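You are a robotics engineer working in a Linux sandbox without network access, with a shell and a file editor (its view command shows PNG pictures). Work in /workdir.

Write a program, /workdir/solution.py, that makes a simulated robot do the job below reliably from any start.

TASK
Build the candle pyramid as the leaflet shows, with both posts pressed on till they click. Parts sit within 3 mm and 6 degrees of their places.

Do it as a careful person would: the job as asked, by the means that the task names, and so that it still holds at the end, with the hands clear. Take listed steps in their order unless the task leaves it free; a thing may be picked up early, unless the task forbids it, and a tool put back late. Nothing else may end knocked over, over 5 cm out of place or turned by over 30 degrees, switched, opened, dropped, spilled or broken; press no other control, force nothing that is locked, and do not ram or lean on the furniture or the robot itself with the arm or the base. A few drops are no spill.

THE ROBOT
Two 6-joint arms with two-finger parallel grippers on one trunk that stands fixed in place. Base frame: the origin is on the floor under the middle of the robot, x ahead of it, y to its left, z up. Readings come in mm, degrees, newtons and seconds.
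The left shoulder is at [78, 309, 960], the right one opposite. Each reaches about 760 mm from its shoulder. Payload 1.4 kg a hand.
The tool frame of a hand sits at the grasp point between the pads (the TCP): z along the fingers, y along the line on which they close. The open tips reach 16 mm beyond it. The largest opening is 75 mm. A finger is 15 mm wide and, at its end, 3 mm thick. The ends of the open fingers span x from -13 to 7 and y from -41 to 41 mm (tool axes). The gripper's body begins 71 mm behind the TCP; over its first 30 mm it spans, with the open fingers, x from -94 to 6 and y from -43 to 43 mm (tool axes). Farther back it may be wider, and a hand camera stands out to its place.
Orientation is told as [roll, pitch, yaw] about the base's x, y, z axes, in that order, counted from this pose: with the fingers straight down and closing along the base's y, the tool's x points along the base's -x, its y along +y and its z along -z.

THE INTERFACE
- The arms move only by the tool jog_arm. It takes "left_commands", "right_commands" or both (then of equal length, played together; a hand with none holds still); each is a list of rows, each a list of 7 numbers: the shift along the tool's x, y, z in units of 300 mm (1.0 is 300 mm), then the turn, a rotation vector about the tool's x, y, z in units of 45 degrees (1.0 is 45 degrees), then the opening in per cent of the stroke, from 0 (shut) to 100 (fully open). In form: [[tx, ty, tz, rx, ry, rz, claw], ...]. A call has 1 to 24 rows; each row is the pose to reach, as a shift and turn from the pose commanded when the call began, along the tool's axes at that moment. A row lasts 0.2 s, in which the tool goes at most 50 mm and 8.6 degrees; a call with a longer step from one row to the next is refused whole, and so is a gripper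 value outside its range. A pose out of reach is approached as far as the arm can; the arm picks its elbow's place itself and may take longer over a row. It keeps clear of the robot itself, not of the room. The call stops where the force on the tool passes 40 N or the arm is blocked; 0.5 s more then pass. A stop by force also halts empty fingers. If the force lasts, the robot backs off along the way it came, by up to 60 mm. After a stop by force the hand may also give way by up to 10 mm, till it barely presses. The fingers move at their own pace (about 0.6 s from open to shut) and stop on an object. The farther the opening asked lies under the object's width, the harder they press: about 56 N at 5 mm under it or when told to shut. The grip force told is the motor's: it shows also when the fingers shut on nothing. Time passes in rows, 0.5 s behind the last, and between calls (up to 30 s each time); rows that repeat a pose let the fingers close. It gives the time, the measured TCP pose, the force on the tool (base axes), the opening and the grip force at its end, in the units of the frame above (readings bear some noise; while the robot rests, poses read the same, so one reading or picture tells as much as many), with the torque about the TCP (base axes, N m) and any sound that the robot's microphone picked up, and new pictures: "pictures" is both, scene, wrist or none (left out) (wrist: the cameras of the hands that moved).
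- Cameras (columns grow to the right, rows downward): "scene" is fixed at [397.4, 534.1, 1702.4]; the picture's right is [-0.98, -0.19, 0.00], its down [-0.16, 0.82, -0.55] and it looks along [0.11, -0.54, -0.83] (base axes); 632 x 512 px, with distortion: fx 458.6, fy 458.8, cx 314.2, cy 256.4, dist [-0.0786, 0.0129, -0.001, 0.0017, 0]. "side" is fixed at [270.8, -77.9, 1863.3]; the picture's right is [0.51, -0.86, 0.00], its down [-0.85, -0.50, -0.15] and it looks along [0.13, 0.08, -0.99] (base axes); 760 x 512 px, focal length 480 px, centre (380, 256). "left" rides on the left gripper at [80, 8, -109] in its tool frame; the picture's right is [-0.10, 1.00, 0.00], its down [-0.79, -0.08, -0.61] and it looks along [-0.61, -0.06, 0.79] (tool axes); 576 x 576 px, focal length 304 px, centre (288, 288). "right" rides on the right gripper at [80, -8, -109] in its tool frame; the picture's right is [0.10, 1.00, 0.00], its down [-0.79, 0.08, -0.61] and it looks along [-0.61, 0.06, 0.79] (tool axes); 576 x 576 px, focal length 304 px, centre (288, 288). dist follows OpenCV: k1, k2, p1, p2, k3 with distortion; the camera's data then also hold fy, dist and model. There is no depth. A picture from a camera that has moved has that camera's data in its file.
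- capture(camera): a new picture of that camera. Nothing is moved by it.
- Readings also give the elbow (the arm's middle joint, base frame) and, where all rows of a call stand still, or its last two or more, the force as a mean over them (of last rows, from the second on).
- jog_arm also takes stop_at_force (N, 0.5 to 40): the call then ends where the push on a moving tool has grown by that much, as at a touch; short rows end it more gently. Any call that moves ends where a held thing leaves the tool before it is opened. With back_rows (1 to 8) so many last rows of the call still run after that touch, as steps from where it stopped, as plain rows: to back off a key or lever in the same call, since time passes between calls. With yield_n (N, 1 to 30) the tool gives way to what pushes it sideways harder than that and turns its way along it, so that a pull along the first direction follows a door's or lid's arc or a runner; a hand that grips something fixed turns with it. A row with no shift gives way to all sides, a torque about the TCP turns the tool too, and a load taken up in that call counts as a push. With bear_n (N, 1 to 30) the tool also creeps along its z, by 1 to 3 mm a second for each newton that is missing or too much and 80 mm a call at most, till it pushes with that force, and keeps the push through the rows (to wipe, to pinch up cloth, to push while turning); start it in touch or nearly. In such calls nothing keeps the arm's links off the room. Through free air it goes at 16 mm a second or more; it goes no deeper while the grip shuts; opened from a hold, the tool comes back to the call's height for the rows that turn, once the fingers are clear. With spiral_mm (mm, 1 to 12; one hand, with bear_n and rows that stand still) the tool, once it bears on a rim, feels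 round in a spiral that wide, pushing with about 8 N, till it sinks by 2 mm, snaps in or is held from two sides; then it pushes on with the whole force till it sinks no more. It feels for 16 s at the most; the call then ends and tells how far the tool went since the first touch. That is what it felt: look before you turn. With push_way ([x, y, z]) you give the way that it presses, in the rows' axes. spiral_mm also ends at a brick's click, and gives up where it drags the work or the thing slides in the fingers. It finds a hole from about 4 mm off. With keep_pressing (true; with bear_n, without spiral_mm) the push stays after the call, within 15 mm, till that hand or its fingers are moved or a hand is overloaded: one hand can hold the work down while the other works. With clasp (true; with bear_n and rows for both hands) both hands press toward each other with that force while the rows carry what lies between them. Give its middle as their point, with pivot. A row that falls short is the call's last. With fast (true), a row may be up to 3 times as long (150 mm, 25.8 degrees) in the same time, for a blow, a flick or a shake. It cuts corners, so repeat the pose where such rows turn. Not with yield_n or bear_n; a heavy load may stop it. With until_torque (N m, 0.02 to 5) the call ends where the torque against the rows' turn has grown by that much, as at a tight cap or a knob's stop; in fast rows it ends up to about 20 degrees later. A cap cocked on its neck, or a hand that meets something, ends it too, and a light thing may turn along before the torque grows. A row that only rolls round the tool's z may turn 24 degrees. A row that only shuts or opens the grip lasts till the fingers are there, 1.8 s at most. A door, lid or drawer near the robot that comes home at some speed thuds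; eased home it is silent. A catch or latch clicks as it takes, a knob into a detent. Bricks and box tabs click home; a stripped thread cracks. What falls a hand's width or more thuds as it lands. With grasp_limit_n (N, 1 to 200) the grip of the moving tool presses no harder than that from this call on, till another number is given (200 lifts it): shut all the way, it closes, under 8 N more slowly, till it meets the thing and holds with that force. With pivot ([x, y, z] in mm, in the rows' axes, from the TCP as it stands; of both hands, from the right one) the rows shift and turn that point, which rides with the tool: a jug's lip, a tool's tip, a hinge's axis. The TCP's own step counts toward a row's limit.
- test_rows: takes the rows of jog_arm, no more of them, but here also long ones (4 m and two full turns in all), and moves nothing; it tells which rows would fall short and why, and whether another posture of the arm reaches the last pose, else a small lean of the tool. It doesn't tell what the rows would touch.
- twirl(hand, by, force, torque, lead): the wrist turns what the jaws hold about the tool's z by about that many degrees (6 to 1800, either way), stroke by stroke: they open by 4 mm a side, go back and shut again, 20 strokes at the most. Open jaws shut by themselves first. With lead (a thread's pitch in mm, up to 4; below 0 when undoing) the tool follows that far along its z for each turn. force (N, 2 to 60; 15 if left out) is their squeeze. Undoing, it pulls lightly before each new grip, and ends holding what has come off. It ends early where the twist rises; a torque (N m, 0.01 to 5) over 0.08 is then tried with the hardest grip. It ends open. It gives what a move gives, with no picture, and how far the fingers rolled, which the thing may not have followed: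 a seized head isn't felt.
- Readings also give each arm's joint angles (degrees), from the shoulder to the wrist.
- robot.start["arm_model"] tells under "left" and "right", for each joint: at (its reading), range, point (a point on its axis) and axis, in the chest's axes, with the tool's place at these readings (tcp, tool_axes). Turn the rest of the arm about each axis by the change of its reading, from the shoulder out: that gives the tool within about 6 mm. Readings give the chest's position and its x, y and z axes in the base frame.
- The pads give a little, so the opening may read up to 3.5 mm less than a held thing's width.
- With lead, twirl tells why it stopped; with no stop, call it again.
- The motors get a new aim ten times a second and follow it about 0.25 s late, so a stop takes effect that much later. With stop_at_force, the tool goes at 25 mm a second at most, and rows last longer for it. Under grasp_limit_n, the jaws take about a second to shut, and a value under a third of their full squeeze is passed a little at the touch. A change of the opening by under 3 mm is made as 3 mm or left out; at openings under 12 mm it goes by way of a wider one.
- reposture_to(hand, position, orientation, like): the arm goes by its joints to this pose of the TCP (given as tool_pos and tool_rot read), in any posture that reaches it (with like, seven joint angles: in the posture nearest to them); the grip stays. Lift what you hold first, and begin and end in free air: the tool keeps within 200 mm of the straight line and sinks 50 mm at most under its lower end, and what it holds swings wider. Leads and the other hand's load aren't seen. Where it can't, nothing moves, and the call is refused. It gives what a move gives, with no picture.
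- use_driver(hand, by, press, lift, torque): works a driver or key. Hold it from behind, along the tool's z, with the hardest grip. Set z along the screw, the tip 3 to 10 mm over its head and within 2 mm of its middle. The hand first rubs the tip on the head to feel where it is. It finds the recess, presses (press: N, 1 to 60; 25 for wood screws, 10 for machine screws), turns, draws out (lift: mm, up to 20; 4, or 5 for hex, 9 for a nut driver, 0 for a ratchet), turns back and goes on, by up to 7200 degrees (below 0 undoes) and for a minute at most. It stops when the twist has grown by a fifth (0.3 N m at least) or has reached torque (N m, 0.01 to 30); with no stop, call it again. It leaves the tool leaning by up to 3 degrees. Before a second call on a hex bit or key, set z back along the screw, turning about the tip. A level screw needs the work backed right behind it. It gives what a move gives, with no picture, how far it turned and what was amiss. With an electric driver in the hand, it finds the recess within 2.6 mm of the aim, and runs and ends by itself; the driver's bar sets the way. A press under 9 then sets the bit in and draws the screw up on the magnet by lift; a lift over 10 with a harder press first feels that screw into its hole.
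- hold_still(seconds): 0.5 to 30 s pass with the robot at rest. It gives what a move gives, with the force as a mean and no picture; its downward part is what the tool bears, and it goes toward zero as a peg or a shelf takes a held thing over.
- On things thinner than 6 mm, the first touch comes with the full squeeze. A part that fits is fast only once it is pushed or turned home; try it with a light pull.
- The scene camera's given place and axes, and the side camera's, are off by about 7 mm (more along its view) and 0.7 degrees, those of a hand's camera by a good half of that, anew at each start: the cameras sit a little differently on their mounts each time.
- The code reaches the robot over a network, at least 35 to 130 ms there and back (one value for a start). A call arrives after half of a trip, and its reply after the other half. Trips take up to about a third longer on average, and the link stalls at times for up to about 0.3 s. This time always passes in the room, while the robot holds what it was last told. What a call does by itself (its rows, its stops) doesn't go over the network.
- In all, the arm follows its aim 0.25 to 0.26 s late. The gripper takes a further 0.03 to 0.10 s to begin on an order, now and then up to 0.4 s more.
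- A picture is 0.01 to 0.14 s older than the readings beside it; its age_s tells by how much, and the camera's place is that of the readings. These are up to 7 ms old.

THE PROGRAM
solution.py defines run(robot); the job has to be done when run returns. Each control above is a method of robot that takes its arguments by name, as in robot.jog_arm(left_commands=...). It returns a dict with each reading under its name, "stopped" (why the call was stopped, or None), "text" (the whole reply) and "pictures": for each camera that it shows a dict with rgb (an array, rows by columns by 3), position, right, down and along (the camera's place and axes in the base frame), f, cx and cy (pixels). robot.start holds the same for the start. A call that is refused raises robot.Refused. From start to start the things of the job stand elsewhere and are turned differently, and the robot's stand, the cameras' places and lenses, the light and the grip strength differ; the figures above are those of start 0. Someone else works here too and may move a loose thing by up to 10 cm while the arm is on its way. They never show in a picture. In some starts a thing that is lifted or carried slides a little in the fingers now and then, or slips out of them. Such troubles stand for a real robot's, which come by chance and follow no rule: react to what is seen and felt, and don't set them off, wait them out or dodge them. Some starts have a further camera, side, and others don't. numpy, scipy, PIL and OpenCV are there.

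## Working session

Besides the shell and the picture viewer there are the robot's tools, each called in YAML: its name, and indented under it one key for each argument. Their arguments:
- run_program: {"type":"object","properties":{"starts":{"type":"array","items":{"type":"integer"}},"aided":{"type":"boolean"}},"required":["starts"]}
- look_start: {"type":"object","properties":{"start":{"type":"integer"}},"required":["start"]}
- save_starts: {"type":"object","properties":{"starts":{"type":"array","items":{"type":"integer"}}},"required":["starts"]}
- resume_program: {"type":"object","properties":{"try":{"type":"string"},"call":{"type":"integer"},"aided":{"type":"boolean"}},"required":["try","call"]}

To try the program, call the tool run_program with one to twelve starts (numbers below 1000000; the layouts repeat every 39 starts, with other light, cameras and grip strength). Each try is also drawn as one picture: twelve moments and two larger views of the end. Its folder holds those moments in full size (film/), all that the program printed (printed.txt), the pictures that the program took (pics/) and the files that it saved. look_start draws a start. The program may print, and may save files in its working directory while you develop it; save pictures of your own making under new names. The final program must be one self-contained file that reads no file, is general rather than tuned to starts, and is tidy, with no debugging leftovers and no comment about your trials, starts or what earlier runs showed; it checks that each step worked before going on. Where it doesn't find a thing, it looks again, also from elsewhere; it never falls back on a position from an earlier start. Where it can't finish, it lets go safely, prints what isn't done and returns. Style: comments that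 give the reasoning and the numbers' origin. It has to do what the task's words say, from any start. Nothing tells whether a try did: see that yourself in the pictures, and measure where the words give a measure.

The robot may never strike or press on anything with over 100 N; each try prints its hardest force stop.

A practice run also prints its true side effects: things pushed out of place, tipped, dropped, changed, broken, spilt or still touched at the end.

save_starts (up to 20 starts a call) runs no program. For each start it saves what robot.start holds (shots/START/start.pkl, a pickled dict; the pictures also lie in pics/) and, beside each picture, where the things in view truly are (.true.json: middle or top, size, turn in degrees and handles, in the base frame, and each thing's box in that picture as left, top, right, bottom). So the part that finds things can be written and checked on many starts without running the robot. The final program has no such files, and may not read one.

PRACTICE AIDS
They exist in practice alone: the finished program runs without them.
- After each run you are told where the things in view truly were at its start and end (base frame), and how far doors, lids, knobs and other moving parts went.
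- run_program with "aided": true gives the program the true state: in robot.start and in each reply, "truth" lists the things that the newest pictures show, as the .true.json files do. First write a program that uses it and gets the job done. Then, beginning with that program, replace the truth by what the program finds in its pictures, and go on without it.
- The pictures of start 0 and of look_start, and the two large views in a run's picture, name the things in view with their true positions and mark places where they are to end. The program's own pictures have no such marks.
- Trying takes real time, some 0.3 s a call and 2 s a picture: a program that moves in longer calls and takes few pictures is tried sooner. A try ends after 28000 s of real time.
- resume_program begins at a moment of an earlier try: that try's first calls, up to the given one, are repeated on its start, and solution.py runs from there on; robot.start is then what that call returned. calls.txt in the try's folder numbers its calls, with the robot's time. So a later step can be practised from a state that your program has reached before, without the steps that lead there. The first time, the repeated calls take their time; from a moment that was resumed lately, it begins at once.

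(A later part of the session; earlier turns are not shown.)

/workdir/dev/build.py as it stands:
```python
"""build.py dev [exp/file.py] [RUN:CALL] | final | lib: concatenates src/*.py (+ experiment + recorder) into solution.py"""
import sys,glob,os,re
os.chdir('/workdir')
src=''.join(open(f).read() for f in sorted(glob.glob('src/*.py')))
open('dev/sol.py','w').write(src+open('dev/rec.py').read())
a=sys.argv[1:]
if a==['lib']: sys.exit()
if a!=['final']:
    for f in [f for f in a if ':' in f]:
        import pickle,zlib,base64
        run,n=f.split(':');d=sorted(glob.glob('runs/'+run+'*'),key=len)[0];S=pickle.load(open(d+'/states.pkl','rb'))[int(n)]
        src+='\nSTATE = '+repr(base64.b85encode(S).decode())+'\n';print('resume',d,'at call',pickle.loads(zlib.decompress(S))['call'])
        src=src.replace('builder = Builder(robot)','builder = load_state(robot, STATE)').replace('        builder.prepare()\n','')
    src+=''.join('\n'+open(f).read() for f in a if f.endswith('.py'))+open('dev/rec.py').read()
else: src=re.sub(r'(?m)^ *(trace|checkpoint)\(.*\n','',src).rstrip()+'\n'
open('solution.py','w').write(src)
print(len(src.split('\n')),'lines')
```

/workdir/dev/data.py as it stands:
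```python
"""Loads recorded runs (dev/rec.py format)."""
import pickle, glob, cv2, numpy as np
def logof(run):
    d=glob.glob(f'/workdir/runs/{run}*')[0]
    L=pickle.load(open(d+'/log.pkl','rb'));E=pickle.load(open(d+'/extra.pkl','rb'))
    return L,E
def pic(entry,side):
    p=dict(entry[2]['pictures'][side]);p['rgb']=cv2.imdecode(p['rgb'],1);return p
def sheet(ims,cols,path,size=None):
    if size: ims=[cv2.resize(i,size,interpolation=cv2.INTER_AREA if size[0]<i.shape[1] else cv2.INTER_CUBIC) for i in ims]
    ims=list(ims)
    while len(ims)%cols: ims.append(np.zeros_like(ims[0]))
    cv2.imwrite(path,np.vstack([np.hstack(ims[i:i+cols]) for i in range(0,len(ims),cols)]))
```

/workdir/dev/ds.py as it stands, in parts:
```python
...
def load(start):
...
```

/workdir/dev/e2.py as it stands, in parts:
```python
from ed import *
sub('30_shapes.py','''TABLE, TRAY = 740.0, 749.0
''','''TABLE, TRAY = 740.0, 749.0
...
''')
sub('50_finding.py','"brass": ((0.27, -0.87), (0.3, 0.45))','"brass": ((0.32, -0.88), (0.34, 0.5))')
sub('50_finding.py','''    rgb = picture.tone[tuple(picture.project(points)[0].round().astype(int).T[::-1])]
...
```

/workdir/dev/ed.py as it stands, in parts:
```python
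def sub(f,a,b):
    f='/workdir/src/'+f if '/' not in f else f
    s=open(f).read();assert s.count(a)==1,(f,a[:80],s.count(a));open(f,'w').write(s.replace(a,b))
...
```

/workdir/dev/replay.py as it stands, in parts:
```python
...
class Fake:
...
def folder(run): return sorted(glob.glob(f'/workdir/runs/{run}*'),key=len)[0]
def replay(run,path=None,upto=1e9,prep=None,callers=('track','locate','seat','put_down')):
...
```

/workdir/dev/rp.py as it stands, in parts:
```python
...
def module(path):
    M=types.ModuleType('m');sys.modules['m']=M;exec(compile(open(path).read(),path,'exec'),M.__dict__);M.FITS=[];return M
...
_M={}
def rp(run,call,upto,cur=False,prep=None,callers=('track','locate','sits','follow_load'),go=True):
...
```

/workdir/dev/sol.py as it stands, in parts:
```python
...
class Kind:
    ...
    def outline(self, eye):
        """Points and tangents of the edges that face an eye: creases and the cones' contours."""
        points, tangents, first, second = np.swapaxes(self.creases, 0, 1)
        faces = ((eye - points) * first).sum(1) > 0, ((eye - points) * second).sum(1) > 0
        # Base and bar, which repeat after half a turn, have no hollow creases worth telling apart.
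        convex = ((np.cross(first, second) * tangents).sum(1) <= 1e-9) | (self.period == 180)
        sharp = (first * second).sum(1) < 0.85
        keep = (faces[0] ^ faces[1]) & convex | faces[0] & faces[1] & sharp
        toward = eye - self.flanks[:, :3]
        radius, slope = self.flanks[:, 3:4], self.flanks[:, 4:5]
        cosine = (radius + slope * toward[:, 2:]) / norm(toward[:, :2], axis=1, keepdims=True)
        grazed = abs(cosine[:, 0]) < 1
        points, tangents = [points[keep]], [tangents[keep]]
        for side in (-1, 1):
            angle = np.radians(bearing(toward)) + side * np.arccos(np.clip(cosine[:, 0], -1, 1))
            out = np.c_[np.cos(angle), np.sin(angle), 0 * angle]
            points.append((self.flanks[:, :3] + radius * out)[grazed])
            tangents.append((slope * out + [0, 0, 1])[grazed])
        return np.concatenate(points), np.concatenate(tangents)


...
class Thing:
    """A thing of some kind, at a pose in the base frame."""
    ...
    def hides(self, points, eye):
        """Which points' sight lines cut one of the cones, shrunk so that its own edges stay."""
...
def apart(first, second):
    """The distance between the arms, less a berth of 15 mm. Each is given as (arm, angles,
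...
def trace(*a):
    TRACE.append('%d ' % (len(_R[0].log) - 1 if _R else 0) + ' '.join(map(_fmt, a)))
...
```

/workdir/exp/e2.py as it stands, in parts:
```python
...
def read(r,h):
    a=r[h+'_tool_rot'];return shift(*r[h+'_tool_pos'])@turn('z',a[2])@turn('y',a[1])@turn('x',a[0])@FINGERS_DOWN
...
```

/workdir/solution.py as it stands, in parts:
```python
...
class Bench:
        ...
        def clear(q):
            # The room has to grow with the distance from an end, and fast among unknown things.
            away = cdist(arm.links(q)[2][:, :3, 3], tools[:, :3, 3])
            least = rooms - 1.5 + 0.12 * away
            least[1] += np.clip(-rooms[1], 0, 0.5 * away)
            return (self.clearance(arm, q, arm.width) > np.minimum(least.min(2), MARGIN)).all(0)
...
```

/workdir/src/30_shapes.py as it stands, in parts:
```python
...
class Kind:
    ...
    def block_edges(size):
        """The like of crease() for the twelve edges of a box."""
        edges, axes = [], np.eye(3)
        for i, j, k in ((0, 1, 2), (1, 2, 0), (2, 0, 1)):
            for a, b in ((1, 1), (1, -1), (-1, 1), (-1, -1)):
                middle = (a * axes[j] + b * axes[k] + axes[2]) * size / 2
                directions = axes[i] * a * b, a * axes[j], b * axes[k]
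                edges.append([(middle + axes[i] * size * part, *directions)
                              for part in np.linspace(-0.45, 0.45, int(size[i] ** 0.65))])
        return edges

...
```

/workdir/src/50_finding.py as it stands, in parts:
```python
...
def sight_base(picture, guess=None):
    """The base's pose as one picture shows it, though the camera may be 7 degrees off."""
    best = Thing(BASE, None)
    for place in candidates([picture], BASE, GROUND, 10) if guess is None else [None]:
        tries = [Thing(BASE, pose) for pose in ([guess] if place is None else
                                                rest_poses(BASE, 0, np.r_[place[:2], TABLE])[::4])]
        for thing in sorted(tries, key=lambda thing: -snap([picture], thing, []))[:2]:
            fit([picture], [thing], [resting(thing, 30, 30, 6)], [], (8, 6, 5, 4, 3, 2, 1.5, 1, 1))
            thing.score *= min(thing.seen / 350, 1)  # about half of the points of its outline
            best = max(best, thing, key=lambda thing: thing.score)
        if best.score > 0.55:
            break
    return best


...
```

```bash
cd /workdir/dev; cat src_ctx12a/*.py rec.py > /tmp/old_sol.py; cat > eq.py <<'EOF'
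"""eq.py RUN OLD.py: replays each step of a logged run with an older source and the current one, and compares their rows"""
from rp import *
import replay,rp as RP
run=sys.argv[1];rows=[];g=replay.Fake.__getattr__
def ga(s,n):
    f=g(s,n)
    def h(**kw): rows.append(np.ravel(kw.get('left_commands') or kw.get('right_commands') or [0]));return f(**kw)
    return h
replay.Fake.__getattr__=ga
d=folder(run);cps=[0]+sorted(pickle.load(open(d+'/states.pkl','rb')))+[9999];old=module(sys.argv[2]);old.fit0=old.fit;RP._M[open(d+'/solution.py').read()]=old
for a,b in zip(cps,cps[1:]):
    out=[]
    for cur in(False,True):
        rows.clear();M=rp(run,a,b,cur=cur,callers=(),prep=lambda M:M.cv2.setNumThreads(1));out.append(np.concatenate(rows))
    print(a,len(rows),abs(out[0]-out[1]).max() if len(out[0])==len(out[1]) else 'LENGTH',end=' | ',flush=True)
EOF
(timeout 570 python eq.py 040_start308 /tmp/old_sol.py > /tmp/a.txt 2>&1 & timeout 570 python eq.py 040_start293 /tmp/old_sol.py > /tmp/b.txt 2>&1; wait); cat /tmp/a.txt; echo; cat /tmp/b.txt
```

```text
0 71 0.0 | 70 35 0.0 | 104 40 0.0 | 143 36 0.0 | 178 39 0.0 | 216 37 0.0 | 252 35 0.0 | 286 40 0.0 | 325 38 0.0 | 362 39 0.0 | 400 53 0.0 | 452 35 0.0 | 486 36 0.0 | 521 42 0.0 | 562 44 0.0 | 605 37 0.0 | 641 45 0.0 | 685 33 0.0 | 720 4 0.0 | 
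0 82 0.0 | 81 37 0.0 | 117 38 0.0 | 154 35 0.0 | 188 38 0.0 | 225 34 0.0 | 258 25 0.0 | 282 33 0.0 | 314 37 0.0 | 350 39 0.0 | 388 37 0.0 | 424 40 0.0 | 463 32 0.0 | 499 35 0.0 | 533 44 0.0 | 576 41 0.0 | 616 42 0.0 | 657 48 0.0 | 704 34 0.0 | 740 3 0.0 | 
```

```bash
cd /workdir/dev; cat > /tmp/e.py <<'EOF'
from ed import *
f='30_shapes.py'
sub(f,'''        # Base and bar, which repeat after half a turn, have no hollow creases worth telling apart.
        convex = ((np.cross(first, second) * tangents).sum(1) <= 1e-9) | (self.period == 180)
''','''        # A crease shows as the rim of a bulge, or as a sharp bend between two visible faces.
        convex = (np.cross(first, second) * tangents).sum(1) <= 1e-9
''')
EOF
cp sol.py /tmp/sol_prev.py; PYTHONPATH=. python /tmp/e.py; python build.py lib; cat > /tmp/t.py <<'EOF'
import sys;sys.path[:0]=['/tmp','/workdir/dev']
import sol,sol_prev,numpy as np
for n in('BASE','BAR'):
  for eye in([250,0,250.],[100,200,120.],[-60,30,300.]):
    eye=np.array(eye);r=[]
    for M in(sol_prev,sol):
        k=getattr(M,n);p=k.outline(eye)[0];r+=[len(p),int((~M.Thing(k,np.eye(4)).hides(p,eye)).sum())]
    print(n,r)
EOF
python /tmp/t.py
```

```text
BASE [845, 827, 837, 825]
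BASE [816, 788, 808, 786]
BASE [824, 802, 815, 799]
BAR [216, 216, 136, 136]
BAR [228, 225, 148, 148]
BAR [215, 215, 135, 135]
```

```bash
cd /workdir/dev; cat > /tmp/e.py <<'EOF'
from ed import *
sub('30_shapes.py','directions = axes[i] * a * b, a * axes[j], b * axes[k]','directions = -a * b * axes[i], a * axes[j], b * axes[k]')
sub('50_finding.py','''            thing.score *= min(thing.seen / 350, 1)  # about half of the points of its outline
''','''            thing.score *= min(thing.seen / 350, 1)  # a whole outline has about 800 points
''')
EOF
PYTHONPATH=. python /tmp/e.py; python build.py lib; python /tmp/t.py; (timeout 560 python sim.py 0 5 7 12 18 19 28 > /tmp/a.txt 2>&1 & timeout 560 python sim.py 31 33 35 37 8 24 23 > /tmp/b.txt 2>&1; wait); cat /tmp/a.txt /tmp/b.txt | sed -E 's/<locate candle seen [0-9]+> ?//g' | cut -c1-230
```

```text
BASE [845, 827, 837, 825]
BASE [816, 788, 808, 786]
BASE [824, 802, 815, 799]
BAR [216, 216, 216, 216]
BAR [228, 225, 228, 225]
BAR [215, 215, 215, 215]
0 OK [576. -29.] 0 |cup 2 2 1 1 |tur 1 |sin 10 1 2 |can 1 2 0 1 |pos 3(48)s25 2(40)s20 |bar 5(40) |spi 3(60) |fan 3(52) <sits fan seen 0> calls 618 cpu 25
5 OK [489.  61.] 179 |cup 1 1 1 1 |tur 0 |sin 1 1 1 |can 0 1 0 0 |pos 2(44)s23 1(36)s17 |bar 4(44) |spi 3(56) |fan 1(32) <sits candle seen 43> <sits fan seen 0> calls 616 cpu 26
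7 OK [516.  71.] 2 |cup 3 1 1 1 |tur 0 |sin 2 1 1 |can 1 0 0 0 |pos 1(36)s17 3(48)s25 |bar 5(44) |spi 3(60) |fan 1(32) <sits candle seen 48> <sits fan seen 0> calls 623 cpu 23
12 OK [454.  53.] 0 |cup 1 1 1 1 |tur 0 |sin 11* 5 0 1 |can 0 0 0 0 |pos 2(40)s20 0(28)s12 |bar 4(36) |spi 2(48) |fan 1(24) <sits fan seen 0> calls 641 cpu 34
18 OK [589.  72.] 0 |cup 2 3 1 1 |tur 1 |sin 6 3 1 |can 1 2 0 0 |pos 7(60)s32 3(48)s24 |bar 6(52) |spi 5(68) |fan 2(44) <sits candle seen 47> <sits fan seen 0> calls 615 cpu 20
19 OK [548. -44.] 1 |cup 2 8* 2 1 1 |tur 0 |sin 11* 1 1 1 |can 1 1 1 0 |pos 2(40)s20 2(40)s20 |bar 4(36) |spi 3(52) |fan 2(48) <sits fan seen 0> calls 658 cpu 36
28 OK [547.  59.] -6 |cup 1 2 0 1 |tur 0 |sin 2 1 2 |can 1 1 0 0 |pos 5(56)s30 1(36)s17 |bar 5(44) |spi 4(64) |fan 1(40) <sits fan seen 0> calls 614 cpu 24
31 OK [521.  10.] -1 |cup 2 1 1 1 |tur 0 |sin 2 1 1 |can 1 1 0 0 |pos 2(44)s23 1(32)s15 |bar 4(28) |spi 3(52) |fan 1(40) <sits candle seen 48> <sits fan seen 0> calls 607 cpu 26
33 OK [460. 110.] 0 |cup 1 1 0 1 |tur 0 |sin 0 1 1 |can 0 0 0 0 |pos 2(44)s18 1(28)s12 |bar 3(40) |spi 3(56) |fan 1(20) <sits fan seen 0> calls 622 cpu 26
35 OK [527.  60.] -10 |cup 1 2 0 1 |tur 0 |sin 2 3 1 |can 1 1 0 0 |pos 4(52)s27 1(36)s18 |bar 4(44) |spi 3(60) |fan 1(36) <sits fan seen 0> calls 608 cpu 27
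37 OK [608.  18.] -3 |cup 3 3 1 2 |tur 1 |sin 4 4 1 |can 2 2 0 1 |pos 6(60)s32 2(44)s23 |bar 6(52) |spi 4(68) |fan 3(52) <sits fan seen 0> calls 611 cpu 20
8 OK [486.  57.] -83 |cup 1 1 1 1 |tur 0 |sin 1 0 2 |can 1 0 0 0 |pos 3(48)s25 2(44)s18 |bar 4(36) |spi 3(56) |fan 1(36) <sits fan seen 0> calls 609 cpu 24
24 OK [560.   5.] -97 |cup 8* 2 1 1 1 |tur 1 |sin 9* 10* 1 1 1 |can 1 1 0 1 |pos 4(52)s27 1(32)s15 |bar 4(40) |spi 3(60) |fan 2(48) <sits candle seen 49> <sits fan seen 0> calls 679 cpu 41
23 OK [517. 123.] -86 |cup 1 1 1 1 |tur 0 |sin 0 1 3 |can 1 0 0 0 |pos 4(52)s15 1(36)s17 |bar 5(52) |spi 4(64) |fan 1(28) <sits fan seen 0> calls 614 cpu 25
```

```bash
cd /workdir; python dev/build.py final; cp -r src dev/src_ctx12b; cp solution.py dev/final_a.py; awk 'length>100' solution.py | wc -l; grep -nE "trace|checkpoint|open\(|truth|pickle" solution.py; python - <<'EOF'
import ast,sys
src=open('/workdir/solution.py').read();t=ast.parse(src)
names=[n.id for n in ast.walk(t) if isinstance(n,ast.Name) and isinstance(n.ctx,ast.Load)]+[n.attr for n in ast.walk(t) if isinstance(n,ast.Attribute) and isinstance(n.ctx,ast.Load)]
for n in ast.walk(t):
    if isinstance(n,(ast.FunctionDef,ast.ClassDef)) and n.name not in names and n.name not in('__init__','run'): print('unused def',n.name)
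    if isinstance(n,ast.Name) and isinstance(n.ctx,ast.Store) and n.id not in names and n.id!='_': print('unused name',n.id,n.lineno)
    if isinstance(n,ast.Attribute) and isinstance(n.ctx,ast.Store) and n.attr not in names: print('unused attr',n.attr,n.lineno)
    if isinstance(n,ast.alias) and (n.asname or n.name) not in names: print('unused import',n.name)
import builtins
defined={n.id for n in ast.walk(t) if isinstance(n,ast.Name) and not isinstance(n.ctx,ast.Load)}|{n.name for n in ast.walk(t) if isinstance(n,(ast.FunctionDef,ast.ClassDef,ast.ExceptHandler))}|{n.arg for n in ast.walk(t) if isinstance(n,ast.arg)}|{n.asname or n.name for n in ast.walk(t) if isinstance(n,ast.alias)}|set(dir(builtins))
print('undefined',{n.id for n in ast.walk(t) if isinstance(n,ast.Name)}-defined)
exec(compile(src,'s','exec'),{})
EOF
sed -n '/^class Builder/,$p' solution.py | tail -95
```

```text
2042 lines
0
undefined set()
    def find_base(self, pictures):
        """Finds the pyramid within 12 cm of its last place: first its round rim, then its turn."""
        pictures, start = nearest(pictures, self.base.middle(), []), self.base.pose
        shifts = product(range(-120, 121, 24), repeat=2) if pictures else []
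        trials = [Thing(BASE, shift(x, y) @ start) for x, y in shifts]
        for trial in sorted(trials, key=lambda trial: -snap(pictures, trial, [], 12))[:4]:
            self.move(self.base, trial.pose)
            self.find_turn(pictures, self.base, 45)
            with suppress(Hitch):
                return self.track(pictures, self.base)
        self.move(self.base, start)
        raise Hitch("the pyramid's base is not to be seen")

    def take_stock(self, mercy):
        """Looks over the table again, and searches for all that is no longer where it was. mercy
        lowers the score that a match needs."""
        self.unknown = TRAY + SPINDLE.height - 5
        pictures = self.tour()
        self.find_base(pictures)
        with suppress(Hitch):
            self.review()
        for thing in [thing for kind in PARTS for thing in self.loose(kind)]:
            if all(thing is not arm.load for arm in self.arms):
                trial, others = copy(thing), self.besides(thing)
                refine(nearest(pictures, thing.middle(), others), trial, others)
                if thing is self.handled or trial.score < 0.28 and trial.seen > 40:
                    self.things.remove(thing)
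                    self.vacated.insert(0, np.r_[thing.middle()[:2], TRAY + 10])
        self.find_parts(pictures, 1, mercy)
        # What is still missing may be where it was after all, or lie among the parts built in.
        for place in [*self.vacated[:4], *carry(self.base.pose, circle(80, 4, 30))]:
            if any(map(self.missing, PARTS)):
                pictures += self.inspect(place)
                self.find_parts(pictures, 1, mercy)

    def prepare(self):
        for _ in range(3):
            try:
                return self.survey()
            except SETBACKS as hitch:
                print(f"Surveying again, as {hitch}.")
                self.withdraw()
        raise Hitch("the arms could not be calibrated")

    def build(self):
        """Fills the seats one by one. A part that has come out again leaves its seat vacant."""
        best, idle = 0, 0
        while idle < PATIENCE:
            try:
                seat = next(self.vacancies(), None)
                if not seat:
                    self.centre(next(thing for thing in self.things if thing.kind is FAN))
                    return self.review()
                self.advance(*seat)
            except SETBACKS as hitch:
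                print(f"Looking again, as {hitch}.")
                self.failed.append(self.aimed)
                self.withdraw()
                with suppress(*SETBACKS):
                    self.take_stock(0.02 * min(idle, 5))
                self.unknown = 0
            best, idle = max(best, len(self.built())), (idle + 1) * (len(self.built()) <= best)
        raise Hitch("one step failed again and again")

    def set_aside(self, arm):
        """Puts a load down wherever that is easiest."""
        def cost(pose):
            return efforts(self, arm, arm.load, pose, 0, [arm.hold])[0][0]
        for tilt in arm.load.kind.rests:
            with suppress(*SETBACKS):
                if arm.load:
                    self.put_down(arm, min(stops(self, arm.load, tilt, 12), key=cost))

    def leave(self):
        """Puts down what a hand still holds, and takes both arms away."""
        self.withdraw()
        for arm in sorted(self.arms, key=lambda arm: bool(arm.load)):
            if arm.load:
                self.set_aside(arm)
            with suppress(*SETBACKS):
                self.park(arm)


def run(robot):
    builder = Builder(robot)
    try:
        builder.prepare()
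        builder.build()
        print("The candle pyramid is built.")
    except Hitch as hitch:
        done = [thing.kind for thing in builder.things if thing.host]
        print(f"Giving up, as {hitch}. Not built in:", ", ".join(
            f"{PARTS[kind] - done.count(kind)} x {kind.name}"
            for kind, *_ in STEPS if done.count(kind) < PARTS[kind]) or "nothing")
    builder.leave()
```

run_program:
  starts: [426,428,390,391,396,392,403,406,408,412]

```text
start 426: the program ran to its end; ended at 1622 s after 889 calls; force stops 0; side effects: none; picture: runs/042_start426/film.png
truly, at the start (base frame, mm): pyramid base middle [441.0, 110.0, 761.0], turned -11.0 degrees; brass candle cup middle [268.0, 489.0, 762.0], turned 52.0 degrees; pyramid candle middle [345.0, 465.0, 786.0], turned -90.0 degrees; brass candle cup middle [300.0, 396.0, 762.0], turned -170.0 degrees; pyramid candle middle [345.0, 405.0, 786.0], turned -90.0 degrees; brass candle cup middle [247.0, 174.0, 753.0], turned 169.0 degrees; pyramid candle middle [345.0, 345.0, 786.0], turned -90.0 degrees; brass candle cup middle [249.0, 242.0, 757.0], turned -168.0 degrees; pyramid candle middle [345.0, 285.0, 786.0], turned -90.0 degrees; turntable middle [256.0, -103.0, 769.0], turned -178.0 degrees; carol singer middle [227.0, -245.0, 766.0], turned -171.0 degrees; carol singer middle [274.0, -212.0, 775.0], turned -77.0 degrees; carol singer middle [341.0, -323.0, 749.0], turned -178.0 degrees; cross bar middle [433.0, -174.0, 758.0], turned 122.0 degrees; spindle middle [512.0, -237.0, 839.0], turned -90.0 degrees; fan wheel middle [469.0, 396.0, 768.0], turned -104.0 degrees
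truly, at the end (base frame, mm): pyramid base middle [441.0, 110.0, 761.0], turned -11.0 degrees; brass candle cup middle [483.0, 32.0, 775.0], turned -40.0 degrees; pyramid candle middle [375.0, 51.0, 811.0], turned -152.0 degrees; brass candle cup middle [375.0, 51.0, 775.0], turned 70.0 degrees; pyramid candle middle [400.0, 189.0, 811.0], turned -92.0 degrees; brass candle cup middle [400.0, 189.0, 775.0], turned -137.0 degrees; pyramid candle middle [483.0, 32.0, 811.0], turned -140.0 degrees; brass candle cup middle [508.0, 169.0, 775.0], turned -99.0 degrees; pyramid candle middle [508.0, 169.0, 811.0], turned -104.0 degrees; turntable middle [441.0, 111.0, 788.0], turned -143.0 degrees; carol singer middle [422.0, 137.0, 801.0], turned -124.0 degrees; carol singer middle [429.0, 80.0, 801.0], turned -90.0 degrees; carol singer middle [474.0, 115.0, 801.0], turned -160.0 degrees; cross bar middle [441.0, 111.0, 921.0], turned 170.0 degrees; spindle middle [441.0, 111.0, 878.0], turned -46.0 degrees; fan wheel middle [440.0, 111.0, 972.0], turned -137.0 degrees
Looking again, as the cup has swung in the fingers.
The fan's hub stands 1.9 mm off the pyramid's axis.
The candle pyramid is built.

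start 428: the program ran to its end; ended at 1651 s after 877 calls; force stops 0; side effects: none; picture: runs/042_start428/film.png
truly, at the start (base frame, mm): pyramid base middle [482.0, -85.0, 761.0], turned 3.0 degrees; brass candle cup middle [422.0, 269.0, 762.0], turned -178.0 degrees; pyramid candle middle [459.0, 266.0, 786.0], turned -91.0 degrees; brass candle cup middle [321.0, 226.0, 755.0], turned -125.0 degrees; pyramid candle middle [458.0, 206.0, 786.0], turned -91.0 degrees; brass candle cup middle [387.0, 148.0, 762.0], turned -91.0 degrees; pyramid candle middle [457.0, 146.0, 786.0], turned -91.0 degrees; brass candle cup middle [361.0, 69.0, 762.0], turned -128.0 degrees; pyramid candle middle [456.0, 86.0, 786.0], turned -91.0 degrees; turntable middle [373.0, -305.0, 769.0], turned -11.0 degrees; carol singer middle [491.0, -237.0, 775.0], turned 70.0 degrees; carol singer middle [467.0, -421.0, 775.0], turned 4.0 degrees; carol singer middle [468.0, -287.0, 775.0], turned 123.0 degrees; cross bar middle [506.0, -353.0, 758.0], turned -91.0 degrees; spindle middle [600.0, -437.0, 839.0], turned -91.0 degrees; fan wheel middle [656.0, 233.0, 768.0], turned -3.0 degrees
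truly, at the end (base frame, mm): pyramid base middle [482.0, -85.0, 761.0], turned 3.0 degrees; brass candle cup middle [423.0, -18.0, 775.0], turned 143.0 degrees; pyramid candle middle [431.0, -158.0, 811.0], turned -134.0 degrees; brass candle cup middle [541.0, -152.0, 775.0], turned -165.0 degrees; pyramid candle middle [533.0, -12.0, 811.0], turned -113.0 degrees; brass candle cup middle [431.0, -158.0, 775.0], turned -130.0 degrees; pyramid candle middle [423.0, -18.0, 811.0], turned -122.0 degrees; brass candle cup middle [533.0, -12.0, 775.0], turned -155.0 degrees; pyramid candle middle [541.0, -152.0, 811.0], turned -123.0 degrees; turntable middle [482.0, -85.0, 788.0], turned 16.0 degrees; carol singer middle [492.0, -117.0, 801.0], turned 3.0 degrees; carol singer middle [451.0, -77.0, 801.0], turned 109.0 degrees; carol singer middle [505.0, -61.0, 801.0], turned 154.0 degrees; cross bar middle [483.0, -85.0, 921.0], turned 3.0 degrees; spindle middle [483.0, -86.0, 878.0], turned -52.0 degrees; fan wheel middle [484.0, -86.0, 972.0], turned -48.0 degrees
Looking again, as the singer is not in its seat.
The fan's hub stands 2.0 mm off the pyramid's axis.
The candle pyramid is built.

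start 390: the program ran to its end; ended at 1541 s after 845 calls; force stops 0; side effects: none; picture: runs/042_start390/film.png
truly, at the start (base frame, mm): pyramid base middle [576.0, -29.0, 761.0], turned -90.0 degrees; brass candle cup middle [415.0, 330.0, 762.0], turned 87.0 degrees; pyramid candle middle [495.0, 315.0, 786.0], turned -90.0 degrees; brass candle cup middle [425.0, 255.0, 762.0], turned -90.0 degrees; pyramid candle middle [495.0, 255.0, 786.0], turned -90.0 degrees; brass candle cup middle [411.0, 6.0, 753.0], turned 128.0 degrees; pyramid candle middle [495.0, 195.0, 786.0], turned -90.0 degrees; brass candle cup middle [433.0, 91.0, 756.0], turned 3.0 degrees; pyramid candle middle [495.0, 135.0, 786.0], turned -90.0 degrees; turntable middle [452.0, -247.0, 769.0], turned -90.0 degrees; carol singer middle [558.0, -393.0, 775.0], turned 170.0 degrees; carol singer middle [392.0, -391.0, 775.0], turned -7.0 degrees; carol singer middle [448.0, -474.0, 749.0], turned 0.0 degrees; cross bar middle [565.0, -249.0, 758.0], turned -98.0 degrees; spindle middle [650.0, -386.0, 839.0], turned -90.0 degrees; fan wheel middle [620.0, 225.0, 768.0], turned -90.0 degrees
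truly, at the end (base frame, mm): pyramid base middle [576.0, -29.0, 761.0], turned -90.0 degrees; brass candle cup middle [506.0, 26.0, 775.0], turned 50.0 degrees; pyramid candle middle [505.0, 26.0, 811.0], turned -124.0 degrees; brass candle cup middle [507.0, -84.0, 775.0], turned -121.0 degrees; pyramid candle middle [646.0, 27.0, 811.0], turned -100.0 degrees; brass candle cup middle [647.0, -83.0, 775.0], turned 104.0 degrees; pyramid candle middle [507.0, -84.0, 811.0], turned -122.0 degrees; brass candle cup middle [646.0, 27.0, 775.0], turned 60.0 degrees; pyramid candle middle [647.0, -83.0, 811.0], turned -123.0 degrees; turntable middle [576.0, -29.0, 788.0], turned -82.0 degrees; carol singer middle [589.0, 2.0, 801.0], turned -112.0 degrees; carol singer middle [544.0, -33.0, 801.0], turned 27.0 degrees; carol singer middle [597.0, -55.0, 801.0], turned 18.0 degrees; cross bar middle [575.0, -29.0, 921.0], turned -90.0 degrees; spindle middle [575.0, -30.0, 878.0], turned -45.0 degrees; fan wheel middle [574.0, -30.0, 972.0], turned -120.0 degrees
Looking again, as the singer is not where it was.
The fan's hub stands 2.3 mm off the pyramid's axis.
The candle pyramid is built.

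start 391: the program ran to its end; ended at 1810 s after 977 calls; force stops 0; side effects: none; picture: runs/042_start391/film.png
truly, at the start (base frame, mm): pyramid base middle [341.0, 52.0, 761.0], turned 179.0 degrees; brass candle cup middle [297.0, 437.0, 762.0], turned 73.0 degrees; pyramid candle middle [345.0, 415.0, 786.0], turned -90.0 degrees; brass candle cup middle [227.0, 427.0, 756.0], turned 161.0 degrees; pyramid candle middle [345.0, 355.0, 786.0], turned -90.0 degrees; brass candle cup middle [257.0, 301.0, 762.0], turned -144.0 degrees; pyramid candle middle [345.0, 295.0, 786.0], turned -90.0 degrees; brass candle cup middle [275.0, 235.0, 762.0], turned -90.0 degrees; pyramid candle middle [345.0, 235.0, 786.0], turned -90.0 degrees; turntable middle [248.0, -215.0, 769.0], turned -6.0 degrees; carol singer middle [462.0, -321.0, 775.0], turned 121.0 degrees; carol singer middle [409.0, -357.0, 749.0], turned -1.0 degrees; carol singer middle [416.0, -272.0, 775.0], turned 116.0 degrees; cross bar middle [544.0, -162.0, 758.0], turned 91.0 degrees; spindle middle [500.0, -286.0, 839.0], turned -90.0 degrees; fan wheel middle [470.0, 325.0, 768.0], turned -90.0 degrees
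truly, at the end (base frame, mm): pyramid base middle [341.0, 52.0, 761.0], turned 179.0 degrees; brass candle cup middle [285.0, -17.0, 775.0], turned -57.0 degrees; pyramid candle middle [395.0, -20.0, 811.0], turned -147.0 degrees; brass candle cup middle [397.0, 121.0, 775.0], turned -148.0 degrees; pyramid candle middle [397.0, 121.0, 811.0], turned -132.0 degrees; brass candle cup middle [287.0, 123.0, 775.0], turned 177.0 degrees; pyramid candle middle [287.0, 123.0, 811.0], turned -122.0 degrees; brass candle cup middle [395.0, -19.0, 775.0], turned -78.0 degrees; pyramid candle middle [285.0, -17.0, 811.0], turned -117.0 degrees; turntable middle [341.0, 52.0, 788.0], turned -4.0 degrees; carol singer middle [314.0, 70.0, 801.0], turned -55.0 degrees; carol singer middle [371.0, 66.0, 801.0], turned 149.0 degrees; carol singer middle [339.0, 19.0, 801.0], turned -158.0 degrees; cross bar middle [341.0, 53.0, 921.0], turned -1.0 degrees; spindle middle [341.0, 53.0, 878.0], turned -40.0 degrees; fan wheel middle [340.0, 54.0, 972.0], turned -139.0 degrees
Looking again, as the candle has swung in the fingers.
Looking again, as the pyramid is not where it was.
Looking again, as the pyramid is not where it was.
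The fan's hub stands 2.2 mm off the pyramid's axis.
The candle pyramid is built.

start 396: the program ran to its end; ended at 1774 s after 955 calls; force stops 0; side effects: none; picture: runs/042_start396/film.png
truly, at the start (base frame, mm): pyramid base middle [460.0, -40.0, 761.0], turned -90.0 degrees; brass candle cup middle [322.0, 357.0, 753.0], turned -27.0 degrees; pyramid candle middle [395.0, 315.0, 786.0], turned -90.0 degrees; brass candle cup middle [325.0, 255.0, 762.0], turned -90.0 degrees; pyramid candle middle [395.0, 255.0, 786.0], turned -90.0 degrees; brass candle cup middle [523.0, 72.0, 755.0], turned 18.0 degrees; pyramid candle middle [395.0, 195.0, 786.0], turned -90.0 degrees; brass candle cup middle [275.0, 143.0, 756.0], turned 109.0 degrees; pyramid candle middle [395.0, 135.0, 786.0], turned -90.0 degrees; turntable middle [319.0, -269.0, 769.0], turned 14.0 degrees; carol singer middle [370.0, -411.0, 775.0], turned 154.0 degrees; carol singer middle [382.0, -145.0, 749.0], turned -165.0 degrees; carol singer middle [307.0, -360.0, 775.0], turned 36.0 degrees; cross bar middle [485.0, -285.0, 758.0], turned -92.0 degrees; spindle middle [550.0, -386.0, 839.0], turned -90.0 degrees; fan wheel middle [540.0, 248.0, 768.0], turned 180.0 degrees
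truly, at the end (base frame, mm): pyramid base middle [460.0, -40.0, 761.0], turned -90.0 degrees; brass candle cup middle [390.0, 15.0, 775.0], turned -86.0 degrees; pyramid candle middle [390.0, 16.0, 811.0], turned -131.0 degrees; brass candle cup middle [390.0, -95.0, 775.0], turned -117.0 degrees; pyramid candle middle [530.0, 15.0, 811.0], turned -111.0 degrees; brass candle cup middle [530.0, -95.0, 775.0], turned -97.0 degrees; pyramid candle middle [390.0, -94.0, 811.0], turned -127.0 degrees; brass candle cup middle [530.0, 15.0, 775.0], turned -154.0 degrees; pyramid candle middle [531.0, -95.0, 811.0], turned -125.0 degrees; turntable middle [460.0, -40.0, 788.0], turned 42.0 degrees; carol singer middle [470.0, -9.0, 801.0], turned -131.0 degrees; carol singer middle [482.0, -64.0, 801.0], turned 167.0 degrees; carol singer middle [427.0, -47.0, 801.0], turned 96.0 degrees; cross bar middle [461.0, -39.0, 921.0], turned -90.0 degrees; spindle middle [461.0, -39.0, 878.0], turned -40.0 degrees; fan wheel middle [462.0, -39.0, 972.0], turned 148.0 degrees
Looking again, as the cup is not where it was.
The fan's hub stands 2.3 mm off the pyramid's axis.
The candle pyramid is built.

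start 392: the program ran to its end; ended at 1851 s after 944 calls; force stops 0; side effects: none; picture: runs/042_start392/film.png
truly, at the start (base frame, mm): pyramid base middle [391.0, 81.0, 761.0], turned -90.0 degrees; brass candle cup middle [225.0, 305.0, 756.0], turned -116.0 degrees; pyramid candle middle [345.0, 415.0, 786.0], turned -90.0 degrees; brass candle cup middle [298.0, 354.0, 762.0], turned -19.0 degrees; pyramid candle middle [345.0, 355.0, 786.0], turned -90.0 degrees; brass candle cup middle [227.0, 198.0, 756.0], turned 103.0 degrees; pyramid candle middle [345.0, 295.0, 786.0], turned -90.0 degrees; brass candle cup middle [305.0, 231.0, 762.0], turned -90.0 degrees; pyramid candle middle [345.0, 235.0, 786.0], turned -90.0 degrees; turntable middle [302.0, -147.0, 769.0], turned -90.0 degrees; carol singer middle [245.0, -250.0, 775.0], turned -135.0 degrees; carol singer middle [452.0, -243.0, 775.0], turned 130.0 degrees; carol singer middle [456.0, -336.0, 766.0], turned 99.0 degrees; cross bar middle [405.0, -205.0, 758.0], turned -90.0 degrees; spindle middle [500.0, -286.0, 839.0], turned -90.0 degrees; fan wheel middle [470.0, 325.0, 768.0], turned -90.0 degrees
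truly, at the end (base frame, mm): pyramid base middle [391.0, 81.0, 761.0], turned -90.0 degrees; brass candle cup middle [461.0, 136.0, 775.0], turned 166.0 degrees; pyramid candle middle [321.0, 137.0, 811.0], turned -146.0 degrees; brass candle cup middle [321.0, 137.0, 775.0], turned -154.0 degrees; pyramid candle middle [460.0, 26.0, 811.0], turned -131.0 degrees; brass candle cup middle [461.0, 26.0, 775.0], turned 55.0 degrees; pyramid candle middle [321.0, 26.0, 811.0], turned -125.0 degrees; brass candle cup middle [321.0, 26.0, 775.0], turned -34.0 degrees; pyramid candle middle [461.0, 136.0, 811.0], turned -106.0 degrees; turntable middle [391.0, 81.0, 788.0], turned -77.0 degrees; carol singer middle [413.0, 57.0, 801.0], turned -95.0 degrees; carol singer middle [359.0, 74.0, 801.0], turned 113.0 degrees; carol singer middle [400.0, 112.0, 801.0], turned -177.0 degrees; cross bar middle [391.0, 80.0, 921.0], turned -90.0 degrees; spindle middle [391.0, 80.0, 878.0], turned -42.0 degrees; fan wheel middle [392.0, 80.0, 972.0], turned -135.0 degrees
Looking again, as the cup has swung in the fingers.
Looking again, as the turntable is not where it was.
The fan's hub stands 1.9 mm off the pyramid's axis.
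The candle pyramid is built.

start 403: the program ran to its end; ended at 1694 s after 918 calls; force stops 0; side effects: none; picture: runs/042_start403/film.png
truly, at the start (base frame, mm): pyramid base middle [374.0, -43.0, 761.0], turned -92.0 degrees; brass candle cup middle [233.0, 369.0, 755.0], turned -168.0 degrees; pyramid candle middle [297.0, 311.0, 786.0], turned -85.0 degrees; brass candle cup middle [251.0, 245.0, 762.0], turned -147.0 degrees; pyramid candle middle [301.0, 252.0, 786.0], turned -85.0 degrees; brass candle cup middle [388.0, 111.0, 762.0], turned 177.0 degrees; pyramid candle middle [306.0, 192.0, 786.0], turned -85.0 degrees; brass candle cup middle [213.0, 50.0, 753.0], turned -95.0 degrees; pyramid candle middle [311.0, 132.0, 786.0], turned -85.0 degrees; turntable middle [257.0, -251.0, 769.0], turned -86.0 degrees; carol singer middle [231.0, -346.0, 775.0], turned -86.0 degrees; carol singer middle [266.0, -400.0, 775.0], turned -25.0 degrees; carol singer middle [324.0, -398.0, 775.0], turned -140.0 degrees; cross bar middle [364.0, -303.0, 758.0], turned -86.0 degrees; spindle middle [464.0, -378.0, 839.0], turned -86.0 degrees; fan wheel middle [428.0, 232.0, 768.0], turned -85.0 degrees
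truly, at the end (base frame, mm): pyramid base middle [374.0, -43.0, 761.0], turned -92.0 degrees; brass candle cup middle [446.0, 9.0, 775.0], turned 8.0 degrees; pyramid candle middle [306.0, 14.0, 811.0], turned -143.0 degrees; brass candle cup middle [302.0, -96.0, 775.0], turned -41.0 degrees; pyramid candle middle [447.0, 9.0, 811.0], turned -110.0 degrees; brass candle cup middle [306.0, 14.0, 775.0], turned 153.0 degrees; pyramid candle middle [301.0, -96.0, 811.0], turned -118.0 degrees; brass candle cup middle [442.0, -101.0, 775.0], turned -149.0 degrees; pyramid candle middle [442.0, -102.0, 811.0], turned -114.0 degrees; turntable middle [374.0, -44.0, 788.0], turned -71.0 degrees; carol singer middle [399.0, -65.0, 801.0], turned -98.0 degrees; carol singer middle [343.0, -55.0, 801.0], turned 52.0 degrees; carol singer middle [380.0, -12.0, 801.0], turned -79.0 degrees; cross bar middle [375.0, -43.0, 921.0], turned 88.0 degrees; spindle middle [375.0, -43.0, 878.0], turned -37.0 degrees; fan wheel middle [377.0, -44.0, 972.0], turned -127.0 degrees
Looking again, as the bar is not where it was.
The fan's hub stands 2.3 mm off the pyramid's axis.
The candle pyramid is built.

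start 406: the program ran to its end; ended at 1366 s after 780 calls; force stops 0; side effects: none; picture: runs/042_start406/film.png
truly, at the start (base frame, mm): pyramid base middle [343.0, -25.0, 761.0], turned 179.0 degrees; brass candle cup middle [180.0, 356.0, 753.0], turned 129.0 degrees; pyramid candle middle [295.0, 315.0, 786.0], turned -90.0 degrees; brass candle cup middle [225.0, 255.0, 762.0], turned -90.0 degrees; pyramid candle middle [295.0, 255.0, 786.0], turned -90.0 degrees; brass candle cup middle [195.0, 136.0, 762.0], turned 61.0 degrees; pyramid candle middle [295.0, 195.0, 786.0], turned -90.0 degrees; brass candle cup middle [194.0, 65.0, 753.0], turned -66.0 degrees; pyramid candle middle [295.0, 135.0, 786.0], turned -90.0 degrees; turntable middle [223.0, -246.0, 769.0], turned -43.0 degrees; carol singer middle [331.0, -184.0, 775.0], turned -11.0 degrees; carol singer middle [282.0, -371.0, 775.0], turned 106.0 degrees; carol singer middle [400.0, -385.0, 775.0], turned -24.0 degrees; cross bar middle [386.0, -270.0, 758.0], turned -101.0 degrees; spindle middle [435.0, -384.0, 839.0], turned -94.0 degrees; fan wheel middle [420.0, 225.0, 768.0], turned -90.0 degrees
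truly, at the end (base frame, mm): pyramid base middle [343.0, -25.0, 761.0], turned 179.0 degrees; brass candle cup middle [287.0, -94.0, 775.0], turned 143.0 degrees; pyramid candle middle [287.0, -93.0, 811.0], turned -158.0 degrees; brass candle cup middle [399.0, 45.0, 775.0], turned -73.0 degrees; pyramid candle middle [290.0, 46.0, 811.0], turned -127.0 degrees; brass candle cup middle [289.0, 46.0, 775.0], turned -132.0 degrees; pyramid candle middle [399.0, 45.0, 811.0], turned -99.0 degrees; brass candle cup middle [397.0, -96.0, 775.0], turned -105.0 degrees; pyramid candle middle [397.0, -96.0, 811.0], turned -122.0 degrees; turntable middle [343.0, -25.0, 788.0], turned -9.0 degrees; carol singer middle [374.0, -13.0, 801.0], turned 5.0 degrees; carol singer middle [338.0, -57.0, 801.0], turned -126.0 degrees; carol singer middle [318.0, -5.0, 801.0], turned -146.0 degrees; cross bar middle [344.0, -25.0, 921.0], turned 179.0 degrees; spindle middle [344.0, -25.0, 878.0], turned -40.0 degrees; fan wheel middle [346.0, -25.0, 972.0], turned -131.0 degrees
The fan's hub stands 2.0 mm off the pyramid's axis.
The candle pyramid is built.

start 408: the program ran to its end; ended at 1444 s after 791 calls; force stops 0; side effects: none; picture: runs/042_start408/film.png
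truly, at the start (base frame, mm): pyramid base middle [589.0, 72.0, 761.0], turned -90.0 degrees; brass candle cup middle [546.0, 458.0, 756.0], turned 111.0 degrees; pyramid candle middle [495.0, 415.0, 786.0], turned -90.0 degrees; brass candle cup middle [436.0, 364.0, 762.0], turned 1.0 degrees; pyramid candle middle [495.0, 355.0, 786.0], turned -90.0 degrees; brass candle cup middle [425.0, 295.0, 762.0], turned -90.0 degrees; pyramid candle middle [495.0, 295.0, 786.0], turned -90.0 degrees; brass candle cup middle [422.0, 140.0, 753.0], turned 38.0 degrees; pyramid candle middle [495.0, 235.0, 786.0], turned -90.0 degrees; turntable middle [396.0, -163.0, 769.0], turned -42.0 degrees; carol singer middle [574.0, -362.0, 750.0], turned -4.0 degrees; carol singer middle [603.0, -289.0, 775.0], turned 69.0 degrees; carol singer middle [395.0, -294.0, 775.0], turned 4.0 degrees; cross bar middle [555.0, -205.0, 758.0], turned -90.0 degrees; spindle middle [650.0, -286.0, 839.0], turned -90.0 degrees; fan wheel middle [620.0, 325.0, 768.0], turned -90.0 degrees
truly, at the end (base frame, mm): pyramid base middle [589.0, 72.0, 761.0], turned -89.0 degrees; brass candle cup middle [660.0, 17.0, 775.0], turned 11.0 degrees; pyramid candle middle [660.0, 17.0, 811.0], turned -127.0 degrees; brass candle cup middle [520.0, 16.0, 775.0], turned -38.0 degrees; pyramid candle middle [520.0, 16.0, 811.0], turned -130.0 degrees; brass candle cup middle [519.0, 126.0, 775.0], turned -105.0 degrees; pyramid candle middle [659.0, 128.0, 811.0], turned -111.0 degrees; brass candle cup middle [659.0, 128.0, 775.0], turned 43.0 degrees; pyramid candle middle [519.0, 126.0, 811.0], turned -103.0 degrees; turntable middle [589.0, 71.0, 788.0], turned -4.0 degrees; carol singer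 middle [619.0, 86.0, 801.0], turned 125.0 degrees; carol singer middle [588.0, 39.0, 801.0], turned 112.0 degrees; carol singer middle [562.0, 90.0, 801.0], turned 37.0 degrees; cross bar middle [590.0, 71.0, 921.0], turned -89.0 degrees; spindle middle [590.0, 71.0, 878.0], turned -53.0 degrees; fan wheel middle [591.0, 70.0, 972.0], turned -121.0 degrees
The fan's hub stands 2.1 mm off the pyramid's axis.
The candle pyramid is built.

start 412: the program ran to its end; ended at 1732 s after 994 calls; force stops 0; side effects: none; picture: runs/042_start412/film.png
truly, at the start (base frame, mm): pyramid base middle [510.0, -40.0, 761.0], turned -90.0 degrees; brass candle cup middle [375.0, 315.0, 762.0], turned -90.0 degrees; pyramid candle middle [445.0, 315.0, 786.0], turned -90.0 degrees; brass candle cup middle [375.0, 255.0, 762.0], turned -90.0 degrees; pyramid candle middle [445.0, 255.0, 786.0], turned -90.0 degrees; brass candle cup middle [555.0, 91.0, 756.0], turned -31.0 degrees; pyramid candle middle [445.0, 195.0, 786.0], turned -90.0 degrees; brass candle cup middle [350.0, 1.0, 753.0], turned -95.0 degrees; pyramid candle middle [445.0, 135.0, 786.0], turned -90.0 degrees; turntable middle [402.0, -247.0, 769.0], turned -90.0 degrees; carol singer middle [416.0, -438.0, 766.0], turned 81.0 degrees; carol singer middle [529.0, -157.0, 762.0], turned -147.0 degrees; carol singer middle [467.0, -379.0, 775.0], turned -159.0 degrees; cross bar middle [505.0, -305.0, 758.0], turned -90.0 degrees; spindle middle [600.0, -386.0, 839.0], turned -90.0 degrees; fan wheel middle [570.0, 225.0, 768.0], turned -90.0 degrees
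truly, at the end (base frame, mm): pyramid base middle [510.0, -40.0, 761.0], turned -90.0 degrees; brass candle cup middle [441.0, 15.0, 775.0], turned -118.0 degrees; pyramid candle middle [580.0, 15.0, 811.0], turned -118.0 degrees; brass candle cup middle [441.0, -95.0, 775.0], turned -120.0 degrees; pyramid candle middle [441.0, -95.0, 811.0], turned -124.0 degrees; brass candle cup middle [580.0, 15.0, 775.0], turned -6.0 degrees; pyramid candle middle [441.0, 15.0, 811.0], turned -106.0 degrees; brass candle cup middle [580.0, -95.0, 775.0], turned -124.0 degrees; pyramid candle middle [580.0, -95.0, 811.0], turned -121.0 degrees; turntable middle [510.0, -40.0, 788.0], turned -69.0 degrees; carol singer middle [480.0, -52.0, 801.0], turned 114.0 degrees; carol singer middle [536.0, -61.0, 801.0], turned 85.0 degrees; carol singer middle [515.0, -8.0, 801.0], turned -77.0 degrees; cross bar middle [511.0, -41.0, 921.0], turned -90.0 degrees; spindle middle [511.0, -41.0, 878.0], turned -41.0 degrees; fan wheel middle [512.0, -42.0, 972.0], turned -126.0 degrees
Looking again, as the singer does not go in.
The fan's hub stands 2.4 mm off the pyramid's axis.
The candle pyramid is built.
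```

```bash
cd /workdir
python - <<'EOF'
import re,glob,numpy as np
np.set_printoptions(precision=2,suppress=True)
R=[]
for d in sorted(glob.glob('/workdir/runs/041_*')):
    r=[]
    for l in open(d+'/trace.txt'):
        if 'GAUGE' in l:
            v=[np.array(x.split(),float) for x in re.findall(r'\[([^\]]*)\]',l)];r.append(np.r_[v[0][:2],v[1]])
    r=np.array(r);R.append(r);print(d[-3:],len(r),(r[:,2:]-r[:,:2]).mean(0),(r[:,2:]-r[:,:2]).std(0))
A=np.concatenate(R);print('mean truth-gauge',(A[:,2:]-A[:,:2]).mean(0),(A[:,2:]-A[:,:2]).std(0))
C=np.concatenate([r-r.mean(0) for r in R]);print('slope',np.linalg.lstsq(C[:,:2],C[:,2:],rcond=None)[0])
EOF
```

```text
284 6 [0.48 0.32] [0.4  0.28]
293 4 [-0.55 -0.18] [0.18 0.18]
294 6 [0.13 0.22] [0.42 0.45]
296 7 [ 0.19 -0.46] [0.45 0.35]
299 6 [0.18 0.28] [0.33 0.38]
302 6 [0.4  0.28] [0.2  0.63]
306 4 [0.3  0.15] [0.21 0.27]
308 11 [ 0.3  -0.46] [0.55 0.44]
309 5 [0.34 0.3 ] [0.2  0.68]
311 5 [ 0.12 -0.06] [0.48 0.15]
mean truth-gauge [ 0.22 -0.01] [0.46 0.53]
slope [[ 1.02 -0.03]
 [ 0.    1.06]]
```

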